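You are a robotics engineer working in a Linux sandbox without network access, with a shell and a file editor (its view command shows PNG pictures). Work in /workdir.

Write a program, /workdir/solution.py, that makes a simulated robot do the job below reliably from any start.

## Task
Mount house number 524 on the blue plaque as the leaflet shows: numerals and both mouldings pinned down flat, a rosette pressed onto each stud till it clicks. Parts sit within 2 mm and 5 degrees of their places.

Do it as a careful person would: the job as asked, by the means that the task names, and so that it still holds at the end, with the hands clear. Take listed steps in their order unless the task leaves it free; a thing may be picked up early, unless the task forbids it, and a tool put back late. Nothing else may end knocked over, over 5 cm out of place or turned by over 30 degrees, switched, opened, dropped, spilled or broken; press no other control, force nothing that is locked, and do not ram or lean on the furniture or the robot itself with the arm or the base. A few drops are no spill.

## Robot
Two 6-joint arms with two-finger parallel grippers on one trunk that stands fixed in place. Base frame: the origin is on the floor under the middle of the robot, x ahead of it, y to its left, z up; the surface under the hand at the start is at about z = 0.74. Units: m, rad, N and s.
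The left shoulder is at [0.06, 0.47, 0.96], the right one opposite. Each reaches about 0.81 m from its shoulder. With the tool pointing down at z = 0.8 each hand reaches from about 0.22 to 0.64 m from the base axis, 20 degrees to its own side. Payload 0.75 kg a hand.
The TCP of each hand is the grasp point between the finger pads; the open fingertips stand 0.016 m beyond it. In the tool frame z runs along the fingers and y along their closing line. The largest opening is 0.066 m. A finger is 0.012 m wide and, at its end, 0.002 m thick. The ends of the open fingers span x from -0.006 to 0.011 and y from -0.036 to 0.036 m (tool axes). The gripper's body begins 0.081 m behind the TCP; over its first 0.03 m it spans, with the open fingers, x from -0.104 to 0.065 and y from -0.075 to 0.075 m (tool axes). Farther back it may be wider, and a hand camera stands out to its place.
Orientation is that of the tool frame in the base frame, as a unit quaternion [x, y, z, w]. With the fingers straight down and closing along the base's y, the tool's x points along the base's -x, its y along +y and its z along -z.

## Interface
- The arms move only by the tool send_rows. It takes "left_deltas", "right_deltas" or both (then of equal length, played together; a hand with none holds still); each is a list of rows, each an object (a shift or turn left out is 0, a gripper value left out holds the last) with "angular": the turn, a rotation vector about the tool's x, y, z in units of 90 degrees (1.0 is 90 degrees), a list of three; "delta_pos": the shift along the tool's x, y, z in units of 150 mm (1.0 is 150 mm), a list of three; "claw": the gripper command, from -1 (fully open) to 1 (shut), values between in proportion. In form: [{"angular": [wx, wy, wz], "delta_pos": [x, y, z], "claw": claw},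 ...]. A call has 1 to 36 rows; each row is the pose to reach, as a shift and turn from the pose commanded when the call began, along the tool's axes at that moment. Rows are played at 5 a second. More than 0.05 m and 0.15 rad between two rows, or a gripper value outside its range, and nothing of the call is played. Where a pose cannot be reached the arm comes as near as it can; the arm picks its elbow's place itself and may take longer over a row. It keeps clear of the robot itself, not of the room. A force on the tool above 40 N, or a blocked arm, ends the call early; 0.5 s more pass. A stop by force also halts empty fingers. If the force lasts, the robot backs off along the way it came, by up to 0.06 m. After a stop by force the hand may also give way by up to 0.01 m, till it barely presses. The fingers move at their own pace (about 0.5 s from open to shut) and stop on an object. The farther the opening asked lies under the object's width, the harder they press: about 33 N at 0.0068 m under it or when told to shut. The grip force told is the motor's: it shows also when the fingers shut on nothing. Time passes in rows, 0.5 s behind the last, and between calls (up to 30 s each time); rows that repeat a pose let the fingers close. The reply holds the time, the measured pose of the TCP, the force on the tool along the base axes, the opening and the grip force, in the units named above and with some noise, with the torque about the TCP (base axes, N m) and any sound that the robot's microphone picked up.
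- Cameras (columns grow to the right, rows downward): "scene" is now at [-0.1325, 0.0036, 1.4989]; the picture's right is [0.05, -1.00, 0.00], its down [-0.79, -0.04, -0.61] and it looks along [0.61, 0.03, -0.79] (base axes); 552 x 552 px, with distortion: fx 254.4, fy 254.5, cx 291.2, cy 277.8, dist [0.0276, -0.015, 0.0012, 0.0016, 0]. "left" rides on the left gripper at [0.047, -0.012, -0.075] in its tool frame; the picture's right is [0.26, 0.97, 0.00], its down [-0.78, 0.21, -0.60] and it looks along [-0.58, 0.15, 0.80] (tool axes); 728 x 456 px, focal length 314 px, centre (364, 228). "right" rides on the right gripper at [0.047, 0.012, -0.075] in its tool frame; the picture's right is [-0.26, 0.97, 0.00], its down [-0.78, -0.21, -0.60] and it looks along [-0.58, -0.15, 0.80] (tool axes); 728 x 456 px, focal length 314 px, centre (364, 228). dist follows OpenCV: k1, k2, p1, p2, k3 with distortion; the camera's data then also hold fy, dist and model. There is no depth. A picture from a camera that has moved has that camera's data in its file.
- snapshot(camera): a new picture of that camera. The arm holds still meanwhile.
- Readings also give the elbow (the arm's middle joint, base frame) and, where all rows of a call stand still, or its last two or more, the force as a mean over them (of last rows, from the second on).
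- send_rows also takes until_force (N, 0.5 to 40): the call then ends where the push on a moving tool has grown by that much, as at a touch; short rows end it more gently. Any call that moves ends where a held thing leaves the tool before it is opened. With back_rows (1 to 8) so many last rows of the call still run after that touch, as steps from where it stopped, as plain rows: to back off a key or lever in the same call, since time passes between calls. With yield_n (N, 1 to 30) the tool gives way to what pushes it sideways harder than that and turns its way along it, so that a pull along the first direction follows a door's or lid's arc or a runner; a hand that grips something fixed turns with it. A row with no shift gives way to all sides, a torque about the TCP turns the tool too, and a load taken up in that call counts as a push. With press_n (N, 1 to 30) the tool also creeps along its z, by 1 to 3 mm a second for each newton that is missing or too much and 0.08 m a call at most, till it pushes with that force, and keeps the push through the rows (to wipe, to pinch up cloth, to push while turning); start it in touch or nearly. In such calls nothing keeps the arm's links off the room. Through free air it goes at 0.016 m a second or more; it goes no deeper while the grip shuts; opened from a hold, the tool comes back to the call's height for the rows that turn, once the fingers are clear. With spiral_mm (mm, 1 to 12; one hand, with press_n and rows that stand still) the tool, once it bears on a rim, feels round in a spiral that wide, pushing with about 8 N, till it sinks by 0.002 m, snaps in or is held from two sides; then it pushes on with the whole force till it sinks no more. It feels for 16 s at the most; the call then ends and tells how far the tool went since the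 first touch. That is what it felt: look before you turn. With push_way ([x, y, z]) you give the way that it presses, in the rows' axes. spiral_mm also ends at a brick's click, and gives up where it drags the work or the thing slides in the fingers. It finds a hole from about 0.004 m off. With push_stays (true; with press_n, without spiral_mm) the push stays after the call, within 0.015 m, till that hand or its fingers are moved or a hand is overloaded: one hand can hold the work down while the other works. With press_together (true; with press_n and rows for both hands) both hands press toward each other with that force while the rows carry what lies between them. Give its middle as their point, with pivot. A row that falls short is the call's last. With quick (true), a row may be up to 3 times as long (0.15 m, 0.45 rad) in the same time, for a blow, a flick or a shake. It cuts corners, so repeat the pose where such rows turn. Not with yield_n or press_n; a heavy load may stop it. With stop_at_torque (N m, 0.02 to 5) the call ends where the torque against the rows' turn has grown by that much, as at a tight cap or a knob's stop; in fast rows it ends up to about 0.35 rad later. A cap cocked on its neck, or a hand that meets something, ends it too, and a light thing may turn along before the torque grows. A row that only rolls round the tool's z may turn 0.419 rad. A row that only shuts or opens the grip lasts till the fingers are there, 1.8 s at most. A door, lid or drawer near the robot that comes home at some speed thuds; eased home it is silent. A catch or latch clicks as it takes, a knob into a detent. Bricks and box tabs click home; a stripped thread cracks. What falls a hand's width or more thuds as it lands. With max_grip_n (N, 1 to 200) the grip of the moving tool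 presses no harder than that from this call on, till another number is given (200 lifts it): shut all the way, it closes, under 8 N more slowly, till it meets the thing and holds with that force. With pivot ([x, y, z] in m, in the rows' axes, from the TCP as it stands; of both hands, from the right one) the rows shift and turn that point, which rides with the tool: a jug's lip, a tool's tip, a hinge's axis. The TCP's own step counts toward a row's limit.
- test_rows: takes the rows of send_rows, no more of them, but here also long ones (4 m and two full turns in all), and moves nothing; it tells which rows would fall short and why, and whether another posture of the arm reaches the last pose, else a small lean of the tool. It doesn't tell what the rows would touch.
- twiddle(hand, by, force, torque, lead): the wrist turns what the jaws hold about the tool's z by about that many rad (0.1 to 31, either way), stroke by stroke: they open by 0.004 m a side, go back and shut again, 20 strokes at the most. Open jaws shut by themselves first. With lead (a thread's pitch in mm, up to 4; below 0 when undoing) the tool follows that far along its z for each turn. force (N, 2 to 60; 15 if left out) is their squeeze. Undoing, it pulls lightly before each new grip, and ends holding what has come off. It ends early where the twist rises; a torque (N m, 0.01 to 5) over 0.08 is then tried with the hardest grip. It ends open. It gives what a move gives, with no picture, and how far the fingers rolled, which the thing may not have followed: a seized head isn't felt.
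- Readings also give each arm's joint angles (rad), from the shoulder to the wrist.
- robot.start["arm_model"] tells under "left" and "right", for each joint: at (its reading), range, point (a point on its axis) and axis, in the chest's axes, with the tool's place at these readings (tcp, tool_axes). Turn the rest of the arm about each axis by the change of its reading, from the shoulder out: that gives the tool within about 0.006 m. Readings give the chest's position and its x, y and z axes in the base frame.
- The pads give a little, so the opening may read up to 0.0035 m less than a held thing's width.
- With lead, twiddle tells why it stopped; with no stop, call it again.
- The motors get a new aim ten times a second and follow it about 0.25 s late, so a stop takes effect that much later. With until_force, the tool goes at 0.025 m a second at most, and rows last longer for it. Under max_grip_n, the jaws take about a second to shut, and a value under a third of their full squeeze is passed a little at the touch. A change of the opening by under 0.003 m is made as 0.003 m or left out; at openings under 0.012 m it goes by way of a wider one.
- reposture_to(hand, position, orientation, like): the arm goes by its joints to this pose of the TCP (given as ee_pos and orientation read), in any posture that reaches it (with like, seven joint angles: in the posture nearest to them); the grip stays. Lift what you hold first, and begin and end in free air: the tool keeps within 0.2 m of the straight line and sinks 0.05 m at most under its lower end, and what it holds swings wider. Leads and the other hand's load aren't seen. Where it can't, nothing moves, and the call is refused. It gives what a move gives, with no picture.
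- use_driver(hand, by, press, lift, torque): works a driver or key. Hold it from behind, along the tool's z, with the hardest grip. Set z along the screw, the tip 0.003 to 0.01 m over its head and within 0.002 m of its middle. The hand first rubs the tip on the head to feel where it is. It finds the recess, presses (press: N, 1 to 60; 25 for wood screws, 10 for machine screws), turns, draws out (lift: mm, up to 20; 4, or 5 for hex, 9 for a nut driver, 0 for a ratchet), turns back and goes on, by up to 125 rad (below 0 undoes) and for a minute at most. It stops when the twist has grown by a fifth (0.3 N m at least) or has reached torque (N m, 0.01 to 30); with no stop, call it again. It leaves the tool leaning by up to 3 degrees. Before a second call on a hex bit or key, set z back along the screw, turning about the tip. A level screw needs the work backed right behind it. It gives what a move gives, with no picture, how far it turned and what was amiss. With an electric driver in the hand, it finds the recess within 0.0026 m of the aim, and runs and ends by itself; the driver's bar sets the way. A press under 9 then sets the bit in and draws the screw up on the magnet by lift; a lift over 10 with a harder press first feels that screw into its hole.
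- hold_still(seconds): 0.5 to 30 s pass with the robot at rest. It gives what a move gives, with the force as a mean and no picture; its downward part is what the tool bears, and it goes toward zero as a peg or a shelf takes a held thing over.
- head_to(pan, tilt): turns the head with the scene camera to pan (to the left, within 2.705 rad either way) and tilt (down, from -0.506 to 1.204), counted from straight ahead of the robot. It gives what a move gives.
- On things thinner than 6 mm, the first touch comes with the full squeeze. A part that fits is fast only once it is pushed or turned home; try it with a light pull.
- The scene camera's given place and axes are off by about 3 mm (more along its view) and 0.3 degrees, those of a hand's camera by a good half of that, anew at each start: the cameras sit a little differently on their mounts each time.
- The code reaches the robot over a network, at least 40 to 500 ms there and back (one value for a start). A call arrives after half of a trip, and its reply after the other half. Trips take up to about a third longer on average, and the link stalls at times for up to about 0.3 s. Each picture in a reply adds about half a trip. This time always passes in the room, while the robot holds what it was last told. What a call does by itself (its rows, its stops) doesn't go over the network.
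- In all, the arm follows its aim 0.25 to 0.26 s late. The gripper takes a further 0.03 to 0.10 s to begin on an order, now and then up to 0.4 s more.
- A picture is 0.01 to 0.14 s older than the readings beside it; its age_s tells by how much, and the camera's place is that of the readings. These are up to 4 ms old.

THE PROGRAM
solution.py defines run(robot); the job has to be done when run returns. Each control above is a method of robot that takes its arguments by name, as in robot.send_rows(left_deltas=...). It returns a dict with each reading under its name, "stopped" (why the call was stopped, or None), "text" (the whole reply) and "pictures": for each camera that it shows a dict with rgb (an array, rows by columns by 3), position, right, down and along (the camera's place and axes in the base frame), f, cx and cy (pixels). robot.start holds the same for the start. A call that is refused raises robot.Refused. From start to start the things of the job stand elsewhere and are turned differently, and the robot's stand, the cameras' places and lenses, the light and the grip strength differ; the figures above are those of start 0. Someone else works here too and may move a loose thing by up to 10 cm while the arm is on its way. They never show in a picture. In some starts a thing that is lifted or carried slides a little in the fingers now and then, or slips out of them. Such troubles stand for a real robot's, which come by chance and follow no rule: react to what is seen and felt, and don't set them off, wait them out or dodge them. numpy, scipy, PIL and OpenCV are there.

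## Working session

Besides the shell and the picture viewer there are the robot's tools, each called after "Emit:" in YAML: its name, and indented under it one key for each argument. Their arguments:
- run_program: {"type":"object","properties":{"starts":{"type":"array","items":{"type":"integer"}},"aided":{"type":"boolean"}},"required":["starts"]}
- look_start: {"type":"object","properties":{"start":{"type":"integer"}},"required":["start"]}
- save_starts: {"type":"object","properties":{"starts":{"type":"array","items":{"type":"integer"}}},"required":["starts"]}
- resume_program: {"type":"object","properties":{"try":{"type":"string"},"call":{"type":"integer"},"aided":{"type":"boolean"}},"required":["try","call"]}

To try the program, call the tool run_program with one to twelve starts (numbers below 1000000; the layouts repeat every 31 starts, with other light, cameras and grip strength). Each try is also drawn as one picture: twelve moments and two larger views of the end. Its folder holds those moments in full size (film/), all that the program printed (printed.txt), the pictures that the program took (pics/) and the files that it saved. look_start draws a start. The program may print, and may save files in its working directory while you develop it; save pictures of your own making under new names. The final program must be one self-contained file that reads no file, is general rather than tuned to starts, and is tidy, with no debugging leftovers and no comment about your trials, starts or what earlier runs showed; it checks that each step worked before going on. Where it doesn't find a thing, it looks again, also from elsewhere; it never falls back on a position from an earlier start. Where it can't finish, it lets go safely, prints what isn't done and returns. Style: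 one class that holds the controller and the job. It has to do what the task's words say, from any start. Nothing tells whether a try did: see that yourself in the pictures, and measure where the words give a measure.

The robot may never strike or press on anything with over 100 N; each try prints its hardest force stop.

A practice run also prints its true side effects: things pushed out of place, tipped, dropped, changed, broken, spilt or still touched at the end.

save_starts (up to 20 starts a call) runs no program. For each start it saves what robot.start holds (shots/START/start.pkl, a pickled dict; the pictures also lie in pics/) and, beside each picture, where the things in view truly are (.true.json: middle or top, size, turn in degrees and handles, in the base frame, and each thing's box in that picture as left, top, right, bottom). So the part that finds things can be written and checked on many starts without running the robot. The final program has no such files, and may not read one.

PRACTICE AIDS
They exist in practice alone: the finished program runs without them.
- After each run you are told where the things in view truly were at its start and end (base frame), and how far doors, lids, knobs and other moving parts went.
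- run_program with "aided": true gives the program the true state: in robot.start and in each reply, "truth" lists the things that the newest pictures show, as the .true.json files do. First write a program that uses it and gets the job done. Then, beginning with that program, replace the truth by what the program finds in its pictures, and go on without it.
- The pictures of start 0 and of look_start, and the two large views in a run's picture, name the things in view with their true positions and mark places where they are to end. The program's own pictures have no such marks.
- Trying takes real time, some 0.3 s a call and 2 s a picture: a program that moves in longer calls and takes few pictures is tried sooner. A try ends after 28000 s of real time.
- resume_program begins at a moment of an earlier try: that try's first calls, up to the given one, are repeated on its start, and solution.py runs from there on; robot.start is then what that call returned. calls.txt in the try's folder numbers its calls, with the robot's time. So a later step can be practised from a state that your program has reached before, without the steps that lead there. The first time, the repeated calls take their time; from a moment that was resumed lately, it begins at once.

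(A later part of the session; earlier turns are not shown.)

```bash
cd /workdir; cat src/a_head.py
```

```text
"""Mounts house number 524 on the blue plaque: three numerals, two mouldings, four rosettes.

The arms read their own pose only roughly, so every reach ends on what the hand's camera sees. The plaque, whose
shape is known, also serves to learn each arm's errors. Where a place on it is out of easy reach, the plaque is first
drawn nearer by one of its studs.
"""
from types import SimpleNamespace

import cv2
import numpy as np
from scipy import fft, ndimage
from scipy.spatial.transform import Rotation

MM = 1e-3
DEG = np.pi / 180


def pose(position=(0, 0, 0), turn=(0, 0, 0)):
    """Rigid pose from a position and a rotation vector or matrix."""
    out = np.eye(4)
    turn = np.array(turn, float)
    out[:3, :3] = turn if turn.ndim == 2 else cv2.Rodrigues(turn)[0]
    out[:3, 3] = position
    return out


def flat(x, y, z, yaw):
    """Level pose, or an array of them."""
    x, y, z, yaw = np.broadcast_arrays(x, y, z, yaw)
    out = np.tile(np.eye(4), x.shape + (1, 1))
    out[..., 0, 0] = out[..., 1, 1] = np.cos(yaw)
    out[..., 1, 0], out[..., 0, 1] = np.sin(yaw), -np.sin(yaw)
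    out[..., :3, 3] = np.stack([x, y, z], -1)
    return out


def inverse(frame):
    return np.linalg.inv(frame)


def twist(frame):
    """Position and rotation vector of a pose, as six numbers."""
    return np.r_[frame[:3, 3], Rotation.from_matrix(frame[:3, :3]).as_rotvec()]


def adjoint(frame):
    """Turns a small motion given in a frame into the same motion given in its parent."""
    out = np.zeros((6, 6))
    out[:3, :3] = out[3:, 3:] = frame[:3, :3]
    out[:3, 3:] = np.cross(frame[:3, 3], frame[:3, :3].T).T
    return out


def doubt(millimetres, degrees, frame=np.eye(4)):
    """Covariance of a pose whose shifts and turns are unsure by so much along the axes of a frame."""
    sizes = np.r_[np.ones(3) * millimetres * MM, np.ones(3) * degrees * DEG]
    return adjoint(frame) @ np.diag(sizes ** 2) @ adjoint(frame).T


def nudged(frame, step):
    return frame @ pose(step[:3], step[3:])


def raised(frame, height):
    return pose((0, 0, height)) @ frame


def heading(frame):
    return np.arctan2(frame[..., 1, 0], frame[..., 0, 0])


def carry(frame, points):
    """Points given in a frame, or in each of an array of frames, as its parent sees them."""
    if np.ndim(points) == 1:
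        return frame[..., :3, :3] @ points + frame[..., :3, 3]
    return points @ np.swapaxes(frame[..., :3, :3], -1, -2) + frame[..., None, :3, 3]


def unit(vectors):
    return vectors / np.maximum(np.linalg.norm(vectors, axis=-1, keepdims=True), 1e-12)


def at_height(points, z):
    return np.c_[points, np.full(len(points), z)]


def wrap(angle):
    return (angle + np.pi) % (2 * np.pi) - np.pi


def circle(radius):
    angles = np.arange(0, 360, 15) * DEG
    return radius * np.c_[np.cos(angles), np.sin(angles)]


def rectangle(half_length, half_width):
    return np.array([(-1, -1), (1, -1), (1, 1), (-1, 1)]) * (half_length, half_width)


def lathed(*profile):
    """Points on a round body with the given radii and heights in millimetres."""
    return np.vstack([at_height(circle(radius), z) for radius, z in profile]) * MM


def whiteness(rgb):
    return np.log(rgb.min(-1) + 12)


def darkness(rgb):
    return -np.log(rgb.max(-1) + 12)


def goldness(rgb):
    return np.log((rgb[..., 0] + 12) / (rgb[..., 2] + 12))


def blueness(rgb):
    return -goldness(rgb)


def lustre(rgb):
    """Goldness that is the same for all shades of the metal and does not fade in a highlight."""
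    return np.minimum(goldness(rgb) + 0.6 * np.clip((rgb[..., 0] - 238) / 15, 0, 1), 0.95)


def deep_gold(rgb):
    """Goldness that is blind to wood against the table."""
    return np.clip(goldness(rgb), 0.6, 1.1)


def oddness(rgb):
    """How much the colours along lines differ from the colour at each line's outer end."""
    return np.linalg.norm(np.log((rgb + 12) / (rgb[:, -1:] + 12)), axis=-1)


def shape(cue, outline=None, thick=0.0, solid=None, lines=None, spacing=1.5 * MM, blur=1.0, border=5 * MM, colour=None):
    """A thing as the cameras see it: an outline with a thickness, a convex solid or some straight edges.

    The cue falls across its edges; it is searched for by its colour.
    """
    return SimpleNamespace(cue=cue, colour=colour or cue, outline=outline, thick=thick, solid=solid, lines=lines,
                           spacing=spacing, blur=blur, border=border)


# The robot. Points of the hand are in the tool's frame.
JOINTS = [0, 1, 3, 4, 5, 6]
STIFFNESS = np.array([45, 160, 170, 115, 115, 115])
PLAY = np.array([1.0, 15.3, 7.0, 1.5, 3.8, 2.2]) * 1e-3
SLIGHT = np.array([0.4, 0.6, 0.8, 2.0, 1.5, 2.0]) * 1e-3
FULL_OPEN = 0.066
TIP = np.array([2.3, 0, 16.5]) * MM
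WRIST = np.array([0, 0, -0.2])
PALM = at_height(rectangle(0.085, 0.075) - (0.02, 0), -0.081)
BLADE = np.array([(7.5, 0.5, 17.5), (8, 2.5, 17.5), (-2.2, 0.5, 17.6), (-2.2, 2, 17.6), (-30, 8, -60), (-30, 27, -60),
                  (13.8, 17.2, -14), (16, 27, -40), (19, 6, -38), (18, 8, -60)]) * MM
BLADE_EDGES = np.array([[(12.72, 14.36, -8), (8.25, 2.83, 16)], [(6, 0.49, 17.47), (-1.49, 0.49, 17.61)],
                        [(-4.07, 0.98, 12), (-17.32, 4.6, -25)]]) * MM
KNUCKLE = np.array([(x, y, z) for x, z in ((14, -37), (21, -39), (25.5, -44), (25, -51), (19, -58), (15, -66), (0, -66))
                    for y in (6, 27)]) * MM
FINGER_BALLS = np.array([(2.5, 2, 14, 5.5), (1.5, 4, 6, 7.5), (0.5, 7, -4, 9.5), (-0.5, 10, -16, 14), (-2, 14, -32, 19), (-5, 17, -55, 25)]) * MM
PALM_BALLS = np.array([(x, y, -115, 50) for x in (-65, -20, 25) for y in (-35, 35)] + [(47, 0, -80, 35), (0, 0, -190, 60)]) * MM
FINGERS_DOWN = pose(turn=np.diag([-1.0, 1, -1]))


def pointing(point, yaw, lean=0.0):
    """Tool pose with the fingertips at a point, closing across the yaw and leaning along it."""
    return flat(*point, yaw) @ pose(turn=(0, -lean, 0)) @ FINGERS_DOWN @ pose(-TIP)


# The table, and the plaque in its own frame: x to the right along its face, y up towards the hanger.
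TABLE = 0.74
TABLE_FREE = (0.2, 0.73)
TRAY_FLOOR = TABLE + 4 * MM
CRUISE = TABLE + 0.07
FACE = TABLE + 18.9 * MM
BOARD = np.array([(s * (189.6 - 25.9 * (i % 2)), s * 21.8 * (i - 3)) for s in (1, -1) for i in range(7)]) * MM
HANGER = np.array([0, 77, -17]) * MM
RIM = at_height(np.vstack([BOARD, [(0, 0.09)], [(x, y) for x in np.linspace(-0.16, 0.16, 11) for y in (-0.066, 0.066)]]), 0)
RINGS = at_height(np.array([(-100, 51), (100, 51), (-100, -51), (100, -51), (-66, 29.85), (-66, -26),
                            (4, 29.7), (4, -26), (70.6, 29.85), (76.1, -26)]), 0.4) * MM
STUDS = at_height(rectangle(140, 46), 0) * MM
STUD_WIDTH = 8.4 * MM
DRAG_RADIUS = 0.175
PLAQUE = shape(blueness, BOARD, 18.4 * MM, spacing=4 * MM, blur=2.0, border=20 * MM)
STUD = shape(goldness, solid=lathed((3.15, 5.5), (4.4, 3.3)), blur=2.0)
TRAYS = {"left": shape(goldness, rectangle(0.115, 0.12), border=25 * MM),
         "right": shape(goldness, rectangle(0.115, 0.14), border=25 * MM)}


# The parts. Each has its origin in the middle of its top. Their sides mirror what is round them, so a part may
# show with or without them: that is its other shape. Marks on its underside tell how a fallen part lies.
THICK = 10 * MM
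LEANS = np.array([-24, -16, -8, 0, 8, 16, 24, 32, 40]) * DEG


def grips(width, middle, depth, yaws, side=(0, 0, 0), leans=LEANS):
    """Tool poses in a part's frame, each with the part's width, that close on it from one side.

    The fingertips go so deep beyond a middle; leaning ones do so with their lower corner.
    """
    slants = [pointing(np.array([2 * np.sin(lean), 0, 4.8 * abs(np.sin(lean)) - depth]) * MM, 0, lean) for lean in leans]
    return [(flat(*np.multiply(middle, MM), yaw * DEG) @ pose(turn=np.multiply(side, DEG)) @ slant, width * MM)
            for yaw in yaws for slant in slants]


def make_part(usual_grips, other_grips, **traits):
    tools, widths = (np.array(column) for column in zip(*usual_grips, *other_grips))
    return SimpleNamespace(grips=tools, widths=widths, usual=np.arange(len(tools)) < len(usual_grips),
                           from_above=tools[:, 2, 2] < -0.7, **traits)


def numeral(waists, pins, corners):
    """A numeral from the widths and middles of two places to grip it, its pins and its outline."""
    outline = np.reshape(corners, (-1, 2)) * MM
    across = [grips(width, (x, y, -5), 3.2, (-90, 90), (0, side, 0)) for side in (0, 180) for width, x, y in waists]
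    by_faces = [grips(9.6, (0, waists[0][2], -5), -13, (-90, 90), (side, 0, 0)) for side in (-90, 90)]
    return make_part(
        across[0], sum(across[1:] + by_faces, []), hand="left", margins=(20 * MM, 20 * MM),
        shape=shape(whiteness, outline), other_shape=shape(whiteness, outline, THICK), marks=[],
        body=np.vstack([at_height(outline, z) for z in (0, -THICK)]), pins=at_height(np.array(pins), -20) * MM,
        turns=np.zeros(1), rest=TABLE + 24.5 * MM, attitudes=[(0, 0, 0)],
        loose=((3, 1.5, 3), (1.5, 5, 2.5)), rocking=(3, 2, 1), entry=10 * MM, snaps=False)


FIVE = numeral([(46, 0, -12), (38.5, 0, 26)], [(4, 29.85), (4, -26)], [
    (-21.2, -3.4), (-8.5, -5.6), (-6.4, -2.7), (-3.7, -1), (0.8, -0.6), (4.2, -2), (6.5, -4.9), (7.7, -9.1),
    (7.4, -13.7), (5.9, -17.3), (3.2, -19.7), (-0.3, -20.6), (-4.1, -20), (-6.9, -18.2), (-8.8, -15.1), (-9.5, -11.2),
    (-23.7, -11.2), (-22.8, -18.7), (-19.8, -25.3), (-14.4, -30.5), (-7.4, -33.3), (1.4, -34.1), (8.2, -33.2),
    (14.7, -30), (19.7, -24.7), (22.7, -18.4), (23.7, -11.2), (23, -3.4), (20.6, 2.9), (16.3, 8.1), (10.7, 11.1),
    (4.7, 12), (-0.5, 11.4), (-4.8, 9.6), (-7.4, 7.6), (-6.7, 17.4), (19.5, 17.5), (19.5, 34), (-18.8, 34.1)])
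TWO = numeral([(46, 0, 12), (46, 0, -26)], [(4, 29.7), (4, -26)], [
    (23.6, -34.2), (23.6, -17.6), (-1.2, -17.6), (4, -13.4), (9.8, -8.7), (15.9, -3.1), (19.6, 1.7), (22.2, 7.1),
    (23.1, 13.7), (22.3, 20.3), (19.3, 26.5), (14.2, 31), (7.9, 33.5), (1.2, 34.2), (-6.2, 33.6), (-12.8, 31.3),
    (-18, 27.4), (-21.7, 21.6), (-23.3, 15.3), (-23.4, 9.1), (-8.5, 9.2), (-8.4, 13.5), (-7, 17), (-4.6, 19.4),
    (-0.9, 20.3), (2.9, 19.7), (5.3, 17.6), (6.7, 14.3), (5.9, 10.1), (3.3, 6.5), (-2.3, 0.8), (-9.6, -6), (-16.6, -13),
    (-20.4, -18), (-22.6, -22.4), (-23.5, -27.1), (-23.6, -34.2)])
FOUR = numeral([(46, 0, -12.8), (30, 0.9, 21)], [(0.6, 29.85), (6.1, -26)], [
    (-11.7, 23.7), (-15.1, 13.5), (-19, 3.5), (-23.6, -5.9), (-23.5, -20.4), (1.8, -20.4), (1.8, -34.1), (16.3, -34.1),
    (16.3, -20.5), (23.6, -20.4), (23.5, -6.1), (16.3, -6), (16.3, 27.6), (9.8, 27.6), (8.1, 22), (5.2, 14.8),
    (1.8, 7.7), (1.7, -5.9), (-12.9, -6), (-6.3, 4), (-1.4, 13), (2.3, 21.2), (4.7, 27.9), (6.1, 34.1), (-9, 34)])
BAR = np.array([(x, side * y, z) for x in np.linspace(-115, 115, 11) for side in (1, -1)
                for y, z in ((4.3, 0), (5.35, -0.45), (5.8, -1.5), (5.8, -10))]) * MM
MOULDING = make_part(
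    grips(11.2, (0, 0, -5), 3.2, (0, 180)),
    sum((grips(9.6 if side % 180 else 11.2, (x, 0, -5), 3.2, (0, 180), (side, 0, 0))
         for side in (0, 90, 180, 270) for x in (-40, 0, 40) if side or x), []),
    hand="right", margins=(25 * MM, 9 * MM),
    shape=shape(lustre, rectangle(0.115, 0.006), solid=BAR, blur=2.0, border=8 * MM, colour=deep_gold),
    other_shape=shape(lustre, solid=BAR[BAR[:, 2] > -2 * MM], blur=2.0),
    marks=[shape(oddness, solid=lathed((2, -10), (2, -20)) + (x, 0, 0), spacing=1 * MM) for x in (-0.1, 0.1)],
    body=BAR, pins=np.array([(-100, 0, -20), (100, 0, -20)]) * MM, turns=np.array([0, np.pi]), rest=TABLE + 24.5 * MM,
    attitudes=[(roll, 0, 0) for roll in (0, 90, 180, 270)],
    loose=((0.6, 0.5, 1), (0.3, 2, 0.4)), rocking=(0.3, 2, 1), entry=10 * MM, snaps=False)
CAP = lathed((9.9, -12), (9.9, -3.4), (8, -1.06), (4, -0.4), (0.1, 0))
ROSETTE = make_part(
    grips(19, (0, 0, -7), 4, range(0, 360, 30), leans=LEANS[3:]),
    sum((grips(19, (0, 0, -7), 4, range(0, 360, 30), (0, side, 0), LEANS[3:]) for side in (90, 180, 270)), []),
    hand="right", margins=(25 * MM, 15 * MM),
    shape=shape(goldness, circle(0.0105), solid=CAP, spacing=1 * MM, blur=1.5, colour=deep_gold), other_shape=None,
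    marks=[shape(darkness, solid=lathed((4.9, -12)), spacing=1 * MM)],
    body=CAP, pins=np.array([(0, 0, -12)]) * MM, turns=np.arange(0, 360, 30) * DEG, rest=TABLE + 16 * MM,
    attitudes=[(0, 0, 0), (180, 0, 0)] + list(at_height(circle(90)[::2], 0)),
    loose=((2, 0.7, 2), (0.5, 3, 0.5)), rocking=(0.5, 0.5, 1), entry=5.5 * MM, snaps=True)

# The leaflet's steps, in its order: name, part, and its place on the plaque in millimetres.
STEPS = [("numeral 5", FIVE, (-70, 0, 10.9)), ("numeral 2", TWO, (0, 0, 10.9)), ("numeral 4", FOUR, (70, 0, 10.9)),
         ("upper moulding", MOULDING, (0, 51, 10.9)), ("lower moulding", MOULDING, (0, -51, 10.9)),
         ("upper left rosette", ROSETTE, (-140, 46, 12)), ("upper right rosette", ROSETTE, (140, 46, 12)),
         ("lower left rosette", ROSETTE, (-140, -46, 12)), ("lower right rosette", ROSETTE, (140, -46, 12))]
FEELERS = np.array([(0, 0), (0, 0), (0, 0), (1.5, 0), (-1.5, 0), (0, 1.5), (0, -1.5), (3, 0), (-3, 0)]) * MM
```

```bash
cd /workdir; cat src/b_arm.py
```

```text
class Mounter:
    """The controller and the job. A check that fails raises RuntimeError, and the step is begun anew."""

    def __init__(self, robot):
        self.robot = robot
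        self.troubles = (RuntimeError, ValueError, cv2.error, robot.Refused)
        self.now = robot.start
        self.arms = {hand: self.describe_arm(hand) for hand in ("left", "right")}
        # Ten error terms for each arm, then the plaque's x, y and yaw, with their covariance.
        self.state = np.zeros(23)
        self.spread = np.diag(np.r_[[0.05] * 6, [0.03] * 4, [0.05] * 6, [0.03] * 4, 1, 1, 1] ** 2)
        self.steps = [SimpleNamespace(name=name, part=part, seat=pose(np.array(place) * MM), arm=self.arms[part.hand],
                                      done=False, found=None, last_seen=None, setbacks=0) for name, part, place in STEPS]
        self.trays = {}
        self.missed_grips = []
        self.snapped = False

    # ------------------------------------------------------------------ kinematics

    def describe_arm(self, hand):
        model, chest, picture = self.now["arm_model"][hand], np.array(self.now["chest position"]), self.now["pictures"][hand]
        arm = SimpleNamespace(
            hand=hand, at=np.array(model["at"])[JOINTS], limits=np.array(model["range"])[JOINTS],
            points=np.array(model["point"])[JOINTS] + chest, axes=unit(np.array(model["axis"])[JOINTS]),
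            home=pose(model["tcp"] + chest, Rotation.from_matrix(np.array(model["tool_axes"]).T).as_matrix()),
            slot=slice(0, 10) if hand == "left" else slice(10, 20), play=PLAY.copy(), bias=np.zeros(6),
            first_picture=picture, load=None, parked=False, in_step=False, calibrated=False)
        arm.shoulder = arm.points[1]
        arm.command = arm.at.copy()
        arm.mount = arm.told_mount = inverse(self.read_tool(arm)) @ self.told_camera(picture)
        return arm

    def partner(self, arm):
        return self.arms["right" if arm.hand == "left" else "left"]

    @staticmethod
    def forward(arm, q):
        """Tool pose and Jacobian for joint angles."""
        frame, axes, points = np.eye(4), np.empty((6, 3)), np.empty((6, 3))
        for i in range(6):
            axes[i], points[i] = frame[:3, :3] @ arm.axes[i], carry(frame, arm.points[i])
            joint = pose(turn=arm.axes[i] * (q[i] - arm.at[i]))
            joint[:3, 3] = arm.points[i] - joint[:3, :3] @ arm.points[i]
            frame = frame @ joint
        frame = frame @ arm.home
        return frame, np.vstack([np.cross(axes, frame[:3, 3] - points).T, axes.T])

    @staticmethod
    def pose_error(goal, frame):
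        return np.r_[goal[:3, 3] - frame[:3, 3], twist(goal @ inverse(frame))[3:]]

    @staticmethod
    def rough_joints(arm, tools):
        """Joint angles for tool poses in closed form, with the elbow up and the wrist bent forwards."""
        wrist = carry(tools, WRIST) - arm.shoulder
        reach, azimuth = np.linalg.norm(wrist, axis=-1), np.arctan2(wrist[..., 1], wrist[..., 0])
        rise, fold = np.arcsin(wrist[..., 2] / reach), np.arccos(np.minimum(reach / 0.606, 1))
        dip = Rotation.from_rotvec(np.outer(fold - rise, (0, 1, 0))).as_matrix().reshape(*np.shape(rise), 3, 3)
        turn = np.swapaxes(flat(0, 0, 0, azimuth)[..., :3, :3] @ dip, -1, -2) @ tools[..., :3, :3]
        side = np.sign(arm.axes[0, 2])
        return np.stack([side * azimuth, 1.373 - rise - fold, 2 * fold + 0.198, side * np.arctan2(turn[..., 1, 2], -turn[..., 2, 2]),
                         np.arccos(np.clip(turn[..., 0, 2], -1, 1)), side * np.arctan2(turn[..., 0, 1], -turn[..., 0, 0])], -1)

    def solve(self, arm, goal, q):
        """Joint angles near q that put the tool at the goal, or None."""
        q = np.array(q, float)
        for _ in range(40):
            frame, jacobian = self.forward(arm, q)
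            error = self.pose_error(goal, frame)
            if np.abs(error).max() < 1e-6:
                return q
            step = np.linalg.solve(jacobian.T @ jacobian + 1e-6 * np.eye(6), jacobian.T @ error)
            q += step * min(1, 0.4 / np.abs(step).max())
        return None

    def bend(self, arm, q, state=None):
        """How far the true joint angles lie from the ones that are read: offsets, and sag under gravity."""
        terms = (self.state if state is None else state)[arm.slot]
        frame, jacobian = self.forward(arm, q)
        lever = jacobian[2] - 0.12 * np.cross(jacobian[3:].T, frame[:3, 2])[:, 2]
        return terms[:6] + np.r_[0, terms[6:], 0] * lever

    def true_tool(self, arm, q=None, state=None):
        q = self.joints(arm) if q is None else q
        return self.forward(arm, q + self.bend(arm, q, state))[0]

    def read_tool(self, arm):
        turn = Rotation.from_quat(self.now[arm.hand + "_orientation"]).as_matrix()
        return pose(self.now[arm.hand + "_ee_pos"], turn)

    def joints(self, arm):
        """The joint readings, sharpened by the finer reading of the tool's place."""
        q = np.array(self.now[arm.hand + "_joint angles"])[JOINTS]
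        frame, jacobian = self.forward(arm, q)
        weighted = jacobian.T / np.r_[[1e-4] * 3, [8e-4] * 3] ** 2
        miss = self.pose_error(self.read_tool(arm), frame)
        return q + np.linalg.solve(weighted @ jacobian + np.eye(6) / 6e-4 ** 2, weighted @ miss)

    def gap(self, arm):
        return self.now[arm.hand + "_finger_gap"]

    def push(self, arm):
        return self.now[arm.hand + "_contact_force"][2]

    @staticmethod
    def distance(arm, frames):
        """How far from an arm's shoulder poses lie over the table."""
        return np.linalg.norm(frames[..., :2, 3] - arm.shoulder[:2], axis=-1)

    def posture(self, arm, goal, near=None):
        """Joint readings at which the tool is truly at the goal, or None if that is out of reach."""
        if not 0.2 < np.linalg.norm(carry(goal, WRIST) - arm.shoulder) < 0.602:
            return None
        q = self.solve(arm, goal, self.rough_joints(arm, goal) if near is None else near + self.bend(arm, near))
        if q is None:
            return None
        q -= self.bend(arm, q - self.bend(arm, q))
        if near is None:
            q[5] = wrap(q[5])
        inside = np.all(q > arm.limits[:, 0] + 0.03) and np.all(q < arm.limits[:, 1] - 0.03)
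        return q if inside and q[2] > 0.15 else None

    @staticmethod
    def strain(arm, tools):
        """How awkward tool poses are for an arm: near 0 is easy, infinite is not to be tried."""
        wrist = carry(tools, WRIST) - arm.shoulder
        reach, ahead = np.linalg.norm(wrist, axis=-1), wrist[..., 0] + arm.shoulder[0]
        roll = np.abs(wrap(np.arctan2(wrist[..., 1], wrist[..., 0]) - heading(tools) + np.pi))
        lean = np.arccos(np.clip(-tools[..., 2, 2], -1, 1))
        palm = carry(tools, PALM)
        excess = ((reach - 0.55) / 0.035, (0.43 - reach) / 0.06, (0.26 - ahead) / 0.04, lean / 0.35, roll / 5,
                  (palm[..., 0].max(-1) - TABLE_FREE[1]) / 0.02)
        allowed = ((reach < 0.587) & (ahead > 0.2) & (roll < 2.75) & (tools[..., 0, 3] > TABLE_FREE[0] + 0.03)
                   & (palm[..., 2].min(-1) > TABLE + 0.035))
        return np.where(allowed, sum(np.maximum(each, 0) ** 2 for each in excess), np.inf)

    def strain_aloft(self, arm, tools):
        """The same for poses in free air, in which the tool may point any way."""
        wrist, (forearm_roll, bend, roll) = carry(tools, WRIST), np.abs(np.moveaxis(self.rough_joints(arm, tools)[..., 3:], -1, 0))
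        reach = np.linalg.norm(wrist - arm.shoulder, axis=-1)
        excess = ((reach - 0.52) / 0.03, (0.42 - reach) / 0.06, (0.28 - wrist[..., 0]) / 0.04,
                  (0.9 - bend) / 0.25, (bend - 1.6) / 0.25, forearm_roll / 1.3, roll / 2.5)
        allowed = ((reach < 0.57) & (wrist[..., 0] > 0.23) & (wrist[..., 1] * np.sign(arm.shoulder[1]) > 0.02) & (forearm_roll < 2.4)
                   & (roll < 2.7) & (carry(tools, PALM_BALLS[:, :3])[..., 2].min(-1) > TABLE + 0.12))
        return np.where(allowed, sum(np.maximum(each, 0) ** 2 for each in excess), np.inf)

    # ------------------------------------------------------------------ motion

    def droop(self, arm, q):
        """The middle of the band in which friction holds each joint, as reading less command."""
        return arm.bias - np.array([0, 0.041, 0.029, 0, 0, 0]) * self.forward(arm, q)[1][2]

    def rows_needed(self, arm, start, end):
        step = self.pose_error(self.forward(arm, end)[0], self.forward(arm, start)[0])
        return 1 + int(max(np.linalg.norm(step[:3]) / 0.04, np.linalg.norm(step[3:]) / 0.13))

    def send(self, arm, commands, opening=None):
        """Plays joint commands as rows, with more rows put in where a step is too long for one."""
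        arm.parked = False
        legs = zip([arm.command, *commands[:-1]], commands)
        commands = [q for start, end in legs for q in np.linspace(start, end, self.rows_needed(arm, start, end) + 1)[1:]]
        for first in range(0, len(commands), 26):
            origin, rows = inverse(self.forward(arm, arm.command)[0]), []
            for q in commands[first:first + 26]:
                step = twist(origin @ self.forward(arm, q)[0])
                rows.append({"delta_pos": (step[:3] / 0.15).tolist(), "angular": (step[3:] / (np.pi / 2)).tolist()})
                if opening is not None:
                    rows[-1]["claw"] = float(np.clip(1 - 2 * opening / FULL_OPEN, -1, 1))
            self.now = self.robot.send_rows(**{arm.hand + "_deltas": rows})
            arm.command = np.array(q)
            self.snapped |= any(line.startswith("heard") and "snap" in line for line in self.now["text"].splitlines())
            if self.now["stopped"] or "out of reach" in self.now["text"]:
                arm.command, arm.in_step = self.joints(arm), False
                raise RuntimeError(self.now["stopped"] or "a row was out of reach")

    def get_in_step(self, arm):
        """Gives the arm an absolute command, from which its rows can count again."""
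        q = self.joints(arm)
        arm.command, arm.in_step = q - self.droop(arm, q), True
        frame = self.forward(arm, arm.command)[0]
        self.now = self.robot.reposture_to(
            hand=arm.hand, position=frame[:3, 3].tolist(), orientation=Rotation.from_matrix(frame[:3, :3]).as_quat().tolist(),
            like=list(self.now[arm.hand + "_joint angles"]))

    def follow(self, arm, path, ease=False, learn=False, opening=None, force=0.0):
        """Leads the joints along a path, each command ahead by the joint's play, and learns that play from where they stop.

        With a force, the soft joints are also strained so that the tool bears straight down.
        """
        start = last = self.joints(arm)
        way, commands = np.zeros(6), []
        if ease:
            way = np.sign(path[-1] - start) * (np.abs(path[-1] - start) > SLIGHT)
            commands.append((arm.command + start - self.droop(arm, start) + way * arm.play) / 2)
        for q in path:
            going = np.abs(q - last) > SLIGHT
            way, last = np.where(going, np.sign(q - last), way), np.where(going, q, last)
            commands.append(q - self.droop(arm, q) + way * arm.play)
        strain = force * self.forward(arm, start)[1][2] / STIFFNESS
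        if force:
            commands.insert(0, (arm.command + commands[0] + strain) / 2)
        self.send(arm, np.array(commands + commands[-1:]) - strain, opening)
        if learn:
            miss = np.clip(path[-1] - self.joints(arm), -0.008, 0.008) * np.abs(way)
            arm.bias -= 0.15 * miss
            arm.play = np.maximum(arm.play + 0.06 * way * miss, 0)

    def route(self, arm, q, goal, stride):
        """Joint angles that take the wrist straight to a goal and turn the tool about the upright, so that a load stays level."""
        end = self.posture(arm, goal)
        if end is None:
            raise RuntimeError("out of reach")
        start = self.true_tool(arm, q)
        by_joints = np.sign(arm.axes[0, 2]) * ((end - q)[0] - (end - q)[5])
        swing = by_joints + wrap(heading(goal) - heading(start) - by_joints)
        rest = twist(inverse(start) @ flat(0, 0, 0, -swing) @ goal)[3:]
        wrist = carry(start, WRIST)
        shift = carry(goal, WRIST) - wrist
        length = max(np.linalg.norm(shift), np.linalg.norm(goal[:3, 3] - start[:3, 3]))
        count = int(np.ceil(max(length / stride, np.hypot(swing, np.linalg.norm(rest)) / 0.1, 1)))
        path = []
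        for share in np.arange(1, count + 1) / count:
            frame = flat(0, 0, 0, share * swing) @ start @ pose(turn=share * rest)
            frame[:3, 3] += wrist + share * shift - carry(frame, WRIST)
            frame[2, 3] = start[2, 3] + share * (goal[2, 3] - start[2, 3])
            path.append(self.posture(arm, frame, path[-1] if path else q))
            if path[-1] is None:
                count = int(np.ceil(max(np.abs(end - q).sum() / 0.08, count)))
                return list(np.linspace(q, end, count + 1)[1:])
        return path

    def move(self, arm, *goals, stride=0.025, **manner):
        """Takes the tool through true poses."""
        path = [self.joints(arm)]
        for goal in goals:
            path += self.route(arm, path[-1], goal, stride)
        self.follow(arm, path[1:], **manner)

    def creep(self, arm, goal, learn=True):
        """A short, slow move, which the sticky joints follow best."""
        self.move(arm, goal, stride=2.5 * MM, ease=True, learn=learn)

    def sink_to(self, arm, goal):
        """Where the tool has stuck above a pose, asks the joints for more than is missing."""
        if self.true_tool(arm)[2, 3] > goal[2, 3] + 1.5 * MM:
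            q = self.joints(arm)
            self.follow(arm, [q + 1.6 * (self.route(arm, q, goal, 1.0)[-1] - q)], ease=True)

    def relax(self, arm):
        """Takes the tension out of the arm where it stands."""
        self.follow(arm, [self.joints(arm)])

    def set_fingers(self, arm, opening):
        self.send(arm, [arm.command] * 4, opening)

    def tip_height(self, tool):
        return carry(tool, TIP)[2]

    def rise(self, arm):
        """Lifts the hand straight up to cruising height, slowly at first."""
        here = self.true_tool(arm)
        missing = CRUISE - self.tip_height(here)
        if missing > 0.012:
            start = self.joints(arm)
            try:
                path = self.route(arm, start, raised(here, min(missing, 0.018)), 0.004)
                path += self.route(arm, path[-1], raised(here, missing), 0.015)
            except RuntimeError:
                path = list(np.linspace(start, start - [0, missing / 0.5, 0, 0, 0, 0], 8)[1:])
            self.follow(arm, path, ease=True)
        q = self.joints(arm)
        if not arm.in_step or np.any(np.abs(q - arm.command - self.droop(arm, q)) > arm.play + 0.025):
            self.get_in_step(arm)

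    def travel(self, arm, goal):
        """Goes to a pose at cruising height or above, with the other arm out of the way."""
        self.park(self.partner(arm))
        self.fly(arm, goal)

    def fly(self, arm, goal):
        self.rise(arm)
        above = raised(goal, max(CRUISE - self.tip_height(goal), 0))
        self.move(arm, above, opening=None if arm.load else FULL_OPEN)
        if above[2, 3] > goal[2, 3] + 2 * MM:
            self.move(arm, goal, stride=0.006, ease=True, learn=True)

    @staticmethod
    def parking(arm):
        return pointing((0.38, 1.15 * arm.shoulder[1], TABLE + (0.11 if arm.load else 0.17)), 0)

    def park(self, arm):
        if not arm.parked:
            self.fly(arm, self.parking(arm))
            arm.parked = True
```

```bash
cd /workdir; cat src/c_see.py
```

```text
    # ------------------------------------------------------------------ pictures

    @staticmethod
    def told_camera(picture):
        axes = np.array([picture["right"], picture["down"], picture["along"]]).T
        return pose(picture["position"], Rotation.from_matrix(axes).as_matrix())

    def look(self, camera):
        return self.make_view(camera, self.robot.snapshot(camera=camera)["pictures"][camera])

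    def make_view(self, camera, picture):
        """An undistorted picture with its camera's pose and a mask of what the fingers leave free."""
        rgb, f, centre = picture["rgb"], picture["f"], np.array([picture["cx"], picture["cy"]])
        if picture.get("dist") is not None:
            lens = np.array([[f, 0, centre[0]], [0, picture.get("fy", f), centre[1]], [0, 0, 1]])
            ideal = np.array([[f, 0, centre[0]], [0, f, centre[1]], [0, 0, 1]])
            rgb = cv2.undistort(rgb, lens, np.array(picture["dist"], float), None, ideal)
        arm = self.arms.get(camera)
        view = SimpleNamespace(rgb=rgb.astype(np.float32), f=f, centre=centre, camera=self.told_camera(picture), arm=arm,
                               free=np.pad(np.ones(np.subtract(rgb.shape[:2], 6), np.uint8), 3))
        if arm:
            view.q = self.joints(arm)
            view.camera = self.true_tool(arm, view.q) @ arm.mount
            view = self.without_fingers(view, self.gap(arm))
        return view

    def without(self, view, *bodies):
        """The view with convex bodies masked out, each given as its pose in the camera's frame and its points."""
        free = view.free.copy()
        for seen, points in bodies:
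            points = points[carry(seen, points)[:, 2] > 0.01]
            if len(points):
                hull = cv2.convexHull(self.project(view, seen, points).round().astype(np.int32))
                cv2.fillConvexPoly(free, hull, 0)
                cv2.polylines(free, [hull], True, 0, 7)
        return SimpleNamespace(**{**vars(view), "free": free})

    def without_fingers(self, view, gap):
        return self.without(view, *[(inverse(view.arm.mount), (piece + [0, gap / 2, 0]) * [1, side, 1])
                                    for side in (1, -1) for piece in (BLADE, KNUCKLE)])

    def without_load(self, view):
        load = view.arm.load
        return self.without(view, (inverse(view.arm.mount) @ load.held, load.part.body)) if load else view

    @staticmethod
    def project(view, seen, points):
        local = carry(seen, points)
        return local[..., :2] / np.maximum(local[..., 2:], 1e-3) * view.f + view.centre

    @staticmethod
    def sample(image, pixels):
        pixels = np.clip(pixels, -9, 9999).astype(np.float32)
        return cv2.remap(image, pixels[..., 0], pixels[..., 1], cv2.INTER_LINEAR)

    def top_view(self, view, seen, half, step):
        """The picture resampled on the plane z = 0 of a frame, its mask, and the place of each sample."""
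        xs, ys = (np.arange(-n, n + 1) * step for n in np.round(np.array(half) / step))
        places = np.stack(np.broadcast_arrays(xs[None], ys[:, None], 0.0), -1)
        pixels = self.project(view, seen, places)
        return self.sample(view.rgb, pixels), self.sample(view.free, pixels) > 0, places

    def blank_view(self, arm):
        """What the hand's camera will have free, with the fingers open or round their load."""
        view = self.make_view(arm.hand, arm.first_picture)
        view.free[12:-12, 12:-12] = 1
        view.free = cv2.erode(view.free, np.ones((19, 19), np.uint8))
        return self.without_load(self.without_fingers(view, self.gap(arm) if arm.load else FULL_OPEN))

    def clarity(self, view, cameras, points):
        """How well each of some points on the table would show from each of some camera poses, from 0 to 1."""
        rays = points - cameras[:, None, :3, 3]
        distance = np.linalg.norm(rays, axis=2)
        visible = self.sample(view.free, self.project(view, inverse(cameras), points)) > 0
        return visible * np.clip(-rays[..., 2] / distance * 3 - 1.1, 0, 1) * np.minimum(0.25 / distance, 1) ** 2

    def vantage(self, arm, points, worth, height, yaws=np.arange(0, 360, 45) * DEG):
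        """An easy tool pose, with the fingertips so high above the table, that shows most of what is worth seeing."""
        x, y, yaw = (grid.ravel() for grid in np.meshgrid(np.arange(0.27, 0.66, 0.04), np.arange(-0.66, 0.67, 0.04), yaws))
        tools = np.vstack([flat(x, y, TABLE + height, yaw) @ pointing((0, 0, 0), 0, lean) for lean in (0, 0.3)])
        strain = self.strain(arm, tools)
        tools, strain = tools[strain < 2], strain[strain < 2]
        shown = self.clarity(self.blank_view(arm), tools @ arm.mount, points) @ worth
        turning = np.abs(wrap(heading(tools) - heading(self.true_tool(arm))))
        for best in np.argsort(-shown * (1 - 0.08 * strain - 0.03 * turning)):
            if self.posture(arm, tools[best]) is not None:
                return tools[best]
        raise RuntimeError("no place to look from")

    # ------------------------------------------------------------------ fitting shapes to pictures

    def silhouette(self, view, seen, shape):
        """Points on the edges by which a shape shows against its background, their pixels and outward normals."""
        eye, outward, inward = inverse(seen)[:3, 3], -1, -shape.thick
        if shape.solid is not None:
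            solid = shape.solid[carry(seen, shape.solid)[:, 2] > 0.01]
            solid = solid if len(solid) > 2 else shape.solid
            order = cv2.convexHull(self.project(view, seen, solid).astype(np.float32), returnPoints=False)[:, 0]
            start, end, outward = solid[order], solid[np.roll(order, -1)], 1
        elif shape.lines is not None:
            start, end = shape.lines[:, 0], shape.lines[:, 1]
        else:
            start = at_height(shape.outline, 0)
            if eye[2] < -THICK:
                start, outward, inward = at_height(shape.outline, -THICK), 1, shape.thick
            end = np.roll(start, -1, 0)
        counts = np.maximum(np.round(np.linalg.norm(end - start, axis=1) / shape.spacing), 1).astype(int)
        edge = np.repeat(np.arange(len(start)), counts)
        share = np.concatenate([(np.arange(n) + 0.5) / n for n in counts])
        points, along = start[edge] + (end - start)[edge] * share[:, None], unit(end - start)[edge]
        if shape.thick:
            facing = ((eye - points)[:, :2] * along[:, [1, 0]] * [1, -1]).sum(1) > 0
            foot = points + [0, 0, inward]
            polygon, clear = (shape.outline / MM).astype(np.float32), facing.copy()
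            for rise in (0.3, 0.65, 1.0):
                ray = (foot + (eye - foot) * rise * inward / (foot[0, 2] - eye[2])) / MM
                clear &= [cv2.pointPolygonTest(polygon, (x, y), False) < 0 for x, y, _ in ray]
            points, along = np.where(facing[:, None], foot, points)[clear | ~facing], along[clear | ~facing]
        pixels = self.project(view, seen, points)
        tangent = unit(self.project(view, seen, points + 1e-4 * along) - pixels)
        return points, pixels, outward * tangent[:, [1, 0]] * [1, -1]

    def find_edges(self, view, seen, shape, reach):
        """A shape's visible edge points, the pixels where the picture has those edges, their normals, and how plain they are."""
        points, pixels, normals = self.silhouette(view, seen, shape)
        visible = np.all([self.sample(view.free, (pixels + k * normals)[None])[0] > 0 for k in (-2, 2)], axis=0)
        points, pixels, normals = points[visible], pixels[visible], normals[visible]
        if not visible.any():
            return points, pixels, normals, np.zeros(0)
        steps = np.arange(-reach - 3, reach + 3.1, 0.5)
        line = pixels[:, None] + steps[:, None] * normals[:, None]
        across = (normals[:, [1, 0]] * [1, -1])[:, None]
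        profile = sum(self.sample(view.rgb, line + k * across) for k in (-1, 0, 1)) / 3
        slope = np.linalg.norm(ndimage.gaussian_filter1d(profile, 1.6, axis=1, order=1), axis=2)
        level = shape.cue(ndimage.gaussian_filter1d(profile, 1.2, axis=1))
        free = self.sample(view.free, line) > 0
        drop = (level[:, 2:-10] - level[:, 10:-2]) * free[:, 2:-10] * free[:, 10:-2]
        before, peak, after = slope[:, 5:-7], slope[:, 6:-6], slope[:, 7:-5]
        score = np.clip(drop, 0, 0.8) * (peak >= before) * (peak > after) * np.sqrt(peak)
        best = np.arange(len(pixels)), (score * np.exp(-(steps[6:-6] / reach) ** 2)).argmax(1)
        curve = np.minimum(before[best] + after[best] - 2 * peak[best], -1e-6)
        offset = steps[6:-6][best[1]] + np.clip(0.25 * (before[best] - after[best]) / curve, -0.5, 0.5)
        plain = np.clip((drop[best] - 0.08) / 0.25, 0, 1) * (score[best] > 0)
        return points, pixels + offset[:, None] * normals, normals, plain

    @staticmethod
    def pixel_slopes(view, seen, points):
        """How the pixels of points move with a small shift and turn of their frame."""
        local = carry(seen, points)
        lens = np.zeros((len(points), 2, 3))
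        lens[:, 0, 0] = lens[:, 1, 1] = 1
        lens[:, :, 2] = -local[:, :2] / local[:, 2:]
        shift = (lens * (view.f / local[:, 2, None, None])) @ seen[:3, :3]
        return np.concatenate([shift, np.cross(points[:, None], shift)], axis=2)

    def fit(self, pieces, guess, spread, reaches, marks=None, start=None):
        """Refines a thing's pose in the camera's frame on the edges of its pieces (view, shape, pose on the thing).

        A seventh unknown lets all edges swell a little, as light and blur make them do. The result tells what share
        of the edge points agree, and how many of them face each of the thing's four sides.
        """
        view, seen, swell = pieces[0][0], guess if start is None else start, 0.0
        stiffness = np.pad(np.linalg.inv(spread), (0, 1))
        for reach in reaches:
            edges = []
            for masked, outline, place in pieces:
                points, found, normals, plain = self.find_edges(masked, seen @ place, outline, reach)
                edges.append((carry(place, points), found, normals, plain, np.full(len(points), outline.blur)))
            points, found, normals, plain, blur = (np.concatenate(column) for column in zip(*edges))
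            for _ in range(4):
                misses = ((found - self.project(view, seen, points)) * normals).sum(1) - swell
                facing = (self.pixel_slopes(view, seen, points) * normals[:, :, None]).sum(1)
                miss, slopes = np.r_[misses, -swell], np.c_[np.pad(facing, ((0, 1), (0, 0))), np.ones(len(misses) + 1)]
                weight = np.r_[plain / (1 + (misses / (0.3 * reach)) ** 2) ** 2 / blur ** 2, 1 / 0.25 ** 2]
                if marks is not None:
                    off = marks[1] - self.project(view, seen, marks[0])
                    trust = 1 / (1 + (off ** 2).sum(1) / (0.5 * reach) ** 2) ** 2 / 0.25 ** 2
                    slopes = np.vstack([slopes, np.pad(self.pixel_slopes(view, seen, marks[0]).reshape(-1, 6), ((0, 0), (0, 1)))])
                    miss, weight = np.r_[miss, off.ravel()], np.r_[weight, np.repeat(trust, 2)]
                info = (slopes.T * weight) @ slopes
                pull = (slopes.T * weight) @ miss - stiffness[:, :6] @ twist(inverse(guess) @ seen)
                step = np.linalg.solve(info + stiffness, pull)
                seen, swell = nudged(seen, step[:6]), swell + step[6]
        agree = (np.abs(misses) < 1.0) & (plain > 0.2)
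        sides = (unit(facing[agree, :2]) @ np.array([(1, -1, 0, 0), (0, 0, 1, -1)]) > 0.6).sum(0)
        return SimpleNamespace(seen=seen, frame=view.camera @ seen, count=int(agree.sum()), shown=len(agree), sides=sides,
                               support=agree.sum() / max(len(agree), 1),
                               info=info[:6, :6] - np.outer(info[6, :6], info[6, :6]) / info[6, 6])

    def search(self, view, frame, half, shape, step, yaws, count=1):
        """The best matches of a shape's outline in the plane z = 0 of a frame: (score, pose), best first."""
        rgb, free, places = self.top_view(view, inverse(view.camera) @ frame, half, step)
        level = shape.colour(rgb) * free
        radius = int(np.linalg.norm(shape.outline, axis=1).max() / step + shape.border / step + 2)
        size = [fft.next_fast_len(n + 2 * radius, True) for n in free.shape]
        spectra = [fft.rfft2(layer.astype(np.float32), size) for layer in (free, level, level ** 2)]
        best, best_yaw = np.full(free.shape, -1.0), np.zeros(free.shape)
        for yaw in yaws:
            corners = carry(flat(0, 0, 0, yaw), at_height(shape.outline, 0))[:, :2]
            body = np.zeros((2 * radius + 1,) * 2, np.uint8)
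            cv2.fillPoly(body, [np.round((radius - corners / step) * 16).astype(np.int32)], 1, shift=4)
            window = cv2.distanceTransform(1 - body, cv2.DIST_L2, 3) <= shape.border / step
            kernels = [fft.rfft2(layer.astype(np.float32), size) for layer in (window, body)]
            area, total, squares, inner, product = (
                fft.irfft2(spectra[i] * kernels[k], size)[radius:radius + free.shape[0], radius:radius + free.shape[1]]
                for i, k in ((0, 0), (1, 0), (2, 0), (0, 1), (1, 1)))
            area = np.maximum(area, 1)
            scatter = np.maximum(squares - total ** 2 / area, 0) + 0.05 ** 2 * area
            score = (product - total * inner / area) / np.sqrt(scatter * np.maximum(inner - inner ** 2 / area, 1))
            score *= np.clip(1.6 * area / window.sum(), 0, 1) * (0.85 + 0.15 * inner / body.sum())
            best_yaw[score > best] = yaw
            best = np.maximum(best, score)
        matches = []
        for _ in range(count):
            peak = np.unravel_index(best.argmax(), best.shape)
            match = flat(*places[peak], best_yaw[peak])
            matches.append((best[peak], frame @ match))
            best[np.all(np.abs(carry(inverse(match), places)[..., :2]) < np.abs(shape.outline).max(0) * 0.6 + 8 * MM, axis=2)] = -1
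        return matches

    def calibrate_mount(self, arm):
        """Finds how the camera sits on the hand from the edges of the fingers in its picture."""
        view = self.make_view(arm.hand, arm.first_picture)
        view.free[3:-3, 3:-3] = 1
        edges = BLADE_EDGES + [0, self.gap(arm) / 2, 0]
        fingers = shape(darkness, lines=np.r_[edges, edges[:, ::-1] * [1, -1, 1]], spacing=2 * MM)
        found = self.fit([(view, fingers, np.eye(4))], inverse(arm.told_mount), doubt(1.5, 0.12, arm.told_mount),
                         (18, 12, 8, 5, 3, 2, 2))
        if found.support > 0.6:
            arm.mount = inverse(found.seen)

    # ------------------------------------------------------------------ tracking the plaque

    def plaque(self, state=None):
        x, y, yaw = (self.state if state is None else state)[20:]
        return flat(x, y, FACE, yaw)

    def reset_plaque(self, frame, shift, turn):
        self.state[20:] = frame[0, 3], frame[1, 3], heading(frame)
        self.spread[20:], self.spread[:, 20:] = 0, 0
        self.loosen_plaque(shift, turn)

    def loosen_plaque(self, shift, turn):
        self.spread[20:, 20:] += np.diag(np.array([shift, shift, turn]) ** 2)

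    def expected_plaque(self, view, state):
        """The plaque's pose in the camera's frame for a state, and how it changes with the state."""
        def seen(trial):
            return inverse(self.true_tool(view.arm, view.q, trial) @ view.arm.mount) @ self.plaque(trial)

        middle, slopes = seen(state), np.zeros((6, len(state)))
        for i in np.r_[view.arm.slot, 20:23]:
            slopes[:, i] = twist(inverse(middle) @ seen(state + 1e-5 * np.eye(len(state))[i])) / 1e-5
        return middle, slopes

    def uncovered(self, points):
        """Those of some points on the plaque that no mounted part covers."""
        pins = [carry(step.seat, pin)[:2] for step in self.steps if step.done for pin in step.part.pins]
        return points[[all(np.linalg.norm(point[:2] - pin) > 3 * MM for pin in pins) for point in points]]

    def find_rings(self, view, seen):
        """Pixels of all that looks like a brass ring on the plaque's face."""
        step = 0.4 * MM
        rgb, free, places = self.top_view(view, seen, (0.15, 0.1), step)
        radius = np.hypot(*np.mgrid[-16:17, -16:17]) * step
        ring = cv2.GaussianBlur(((radius < 4.7 * MM) - 1.1 * (radius < 2.5 * MM)).astype(np.float32), (0, 0), 1.3)
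        score = np.pad(cv2.matchTemplate(rgb[..., 0], ring, cv2.TM_CCOEFF_NORMED), 16)
        peaks = (score == ndimage.maximum_filter(score, 15)) & (score > 0.7) & ndimage.minimum_filter(free, 21)
        found = []
        for row, col in np.argwhere(peaks):
            lines = score[row, col - 1:col + 2], score[row - 1:row + 2, col]
            shift = [(a - c) / min(2 * (a + c - 2 * b), -1e-9) for a, b, c in lines]
            found.append(places[row, col] + np.r_[shift, 0] * step)
        return self.project(view, seen, np.array(found).reshape(-1, 3))

    def match_rings(self, view, holes, guess, spread):
        """Pairs the rings in a picture with the plaque's holes: the pose that this gives, and the pairs."""
        pixels, stiffness = self.find_rings(view, guess), np.linalg.inv(spread)
        best = (0.0, guess, (holes[:0], pixels[:0]))
        for first in np.ndindex(len(holes), len(pixels)):
            pairs, seen = [first], guess
            while True:
                rings, found = (list(side) for side in zip(*pairs))
                slopes = self.pixel_slopes(view, seen, holes)
                used = slopes[rings].reshape(-1, 6) / 0.5
                unsure = np.linalg.inv(used.T @ used + stiffness)
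                for _ in range(3):
                    miss = (pixels[found] - self.project(view, seen, holes[rings])).ravel() / 0.5
                    seen = nudged(seen, unsure @ (used.T @ miss - stiffness @ twist(inverse(guess) @ seen)))
                moved = twist(inverse(guess) @ seen)
                score = 14 * len(pairs) - moved @ stiffness @ moved - miss @ miss
                if score > best[0]:
                    best = (score, seen, (holes[rings], pixels[found]))
                off = pixels[None] - self.project(view, seen, holes)[:, None]
                gates = np.linalg.inv(slopes @ unsure @ slopes.transpose(0, 2, 1) + 0.8 ** 2 * np.eye(2))
                cost = np.einsum("rpi,rij,rpj->rp", off, gates, off)
                cost[rings], cost[:, found] = np.inf, np.inf
                if score < -16 or cost.min() > 12:
                    break
                pairs.append(np.unravel_index(cost.argmin(), cost.shape))
        return best[1:]

    def measure_plaque(self, view):
        """Fits the plaque, by its rings, rim, studs and mounted numerals, to a hand's picture; None if that is not sure."""
        guess, slopes = self.expected_plaque(view, self.state)
        wobble = doubt(0.5, 0.15, inverse(view.arm.mount @ guess))
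        spread = slopes @ self.spread @ slopes.T + wobble
        mounted = [step for step in self.steps if step.done]
        view = self.without_load(view)
        bare = self.without(view, *[(guess @ step.seat, step.part.body) for step in mounted])
        start, marks = self.match_rings(bare, self.uncovered(RINGS), guess, spread)
        pieces = ([(bare, PLAQUE, np.eye(4))] + [(bare, STUD, pose(stud)) for stud in self.uncovered(STUDS)]
                  + [(view, step.part.shape, step.seat) for step in mounted if step.part.shape.solid is None])
        rings = len(marks[0])
        found = self.fit(pieces, guess, spread, (4, 3, 2) if rings > 2 else (16, 11, 7, 5, 3, 2, 2), marks, start)
        found.guess, found.spread, found.wobble, found.rings = guess, spread, wobble, rings
        found.evidence = found.count + 20 * rings
        lengthwise = rings > 0 or found.sides[:2].sum() >= 6
        sure = rings >= 5 or (found.evidence >= 50 and found.support >= (0.4 if rings > 2 else 0.6) and lengthwise)
        return found if sure else None

    def learn_from(self, view, found):
        """Brings the arm's errors and the plaque's pose into line with a measurement (an iterated Kalman step)."""
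        info = np.linalg.solve(np.eye(6) + found.info @ found.wobble, found.info)
        stiffness = np.linalg.inv(found.spread)
        held_back = np.linalg.pinv(found.info + 1e-3 * stiffness) @ stiffness @ twist(inverse(found.guess) @ found.seen)
        state = self.state
        for _ in range(3):
            middle, slopes = self.expected_plaque(view, state)
            gain = self.spread @ slopes.T @ np.linalg.solve(np.eye(6) + info @ slopes @ self.spread @ slopes.T, info)
            state = self.state + gain @ (twist(inverse(middle) @ found.seen) + held_back + slopes @ (state - self.state))
        self.state = state
        self.spread = self.spread - gain @ slopes @ self.spread
        self.spread = (self.spread + self.spread.T) / 2
        self.spread[view.arm.slot, view.arm.slot] += np.diag([0.5e-3] * 6 + [0] * 4) ** 2
        self.loosen_plaque(1 * MM, 0.25 * DEG)
        view.camera = self.true_tool(view.arm, view.q) @ view.arm.mount

    def sight_plaque(self, view):
        found = self.measure_plaque(view)
        if found:
            self.learn_from(view, found)
        return found is not None

    def settle_on_plaque(self, view, frame):
        """Measures the plaque from a rough pose, trying it both ways round."""
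        before, tries = (self.state.copy(), self.spread.copy()), []
        for turn in (0, np.pi):
            self.reset_plaque(frame @ flat(0, 0, 0, turn), 7 * MM, 3 * DEG)
            found = self.measure_plaque(view)
            tries.append((found.evidence if found else 0, turn, found))
        worse, (evidence, turn, found) = sorted(tries, key=lambda entry: entry[0])
        if evidence < worse[0] + 25:
            self.state, self.spread = before
            return False
        self.reset_plaque(frame @ flat(0, 0, 0, turn), 7 * MM, 3 * DEG)
        self.learn_from(view, found)
        return True

    def survey(self):
        """Finds the trays and, roughly, the plaque with the head's camera; returns the plaque's pose."""
        for arm in self.arms.values():
            self.park(arm)
        for pan in (None, 0.0, 0.4, -0.4):
            if pan is not None:
                self.now = self.robot.head_to(pan=pan, tilt=0.9)
            view = self.look("scene")
            score, frame = self.search(view, pose((0.45, 0, FACE)), (0.3, 0.55), PLAQUE, 5 * MM, np.arange(0, 180, 4) * DEG)[0]
            if score > 0.5:
                break
        else:
            raise RuntimeError("the plaque is not to be seen")
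        for hand, tray in TRAYS.items():
            middle = pose((0.52, 0.75 * self.arms[hand].shoulder[1], TABLE + 0.012))
            self.trays[hand] = self.search(view, middle, (0.3, 0.3), tray, 5 * MM, np.arange(0, 180, 5) * DEG)[0][1]
        spread = doubt((10, 10, 0.1), (0.01, 0.01, 6))
        return self.fit([(view, PLAQUE, np.eye(4))], inverse(view.camera) @ frame, spread, (4, 3, 2)).frame

    def view_plaque(self, arm, rough, height, yaws=np.arange(0, 360, 45) * DEG):
        points = carry(rough, np.vstack([RINGS, RINGS, STUDS, at_height(BOARD, 0)]))
        self.travel(arm, self.vantage(arm, points, np.ones(len(points)), height, yaws))
        view = self.look(arm.hand)
        if arm.load:
            self.check_load(view)
        return view

    def find_plaque(self, arm, rough=None):
        """Looks for the plaque where it should be, then round about, then with the head, till it is measured."""
        for attempt, height in enumerate((0.11, 0.15, 0.13, 0.09, 0.17, 0.12)):
            if attempt in (2, 4):
                rough = self.survey()
            view = self.view_plaque(arm, self.plaque() if rough is None else rough, height)
            if rough is None and self.sight_plaque(view):
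                return
            middle = pose((self.plaque() if rough is None else rough)[:3, 3])
            score, frame = self.search(self.without_load(view), middle, (0.3, 0.3), PLAQUE, 4 * MM, np.arange(0, 180, 3) * DEG)[0]
            rough = frame if score > 0.55 else rough
            if rough is not None and self.settle_on_plaque(view, rough):
                return
        raise RuntimeError("the plaque could not be measured")

    def calibrate(self, arm, rough=None):
        """Learns an arm's errors from several views of the plaque."""
        self.find_plaque(arm, rough)
        first = heading(self.true_tool(arm) @ FINGERS_DOWN)
        for height, turn in ((0.08, 60), (0.15, -50), (0.07, 0)):
            yaws = first + (turn + np.array([-15, 0, 15])) * DEG
            self.sight_plaque(self.view_plaque(arm, self.plaque(), height, yaws))
        arm.calibrated = True
```

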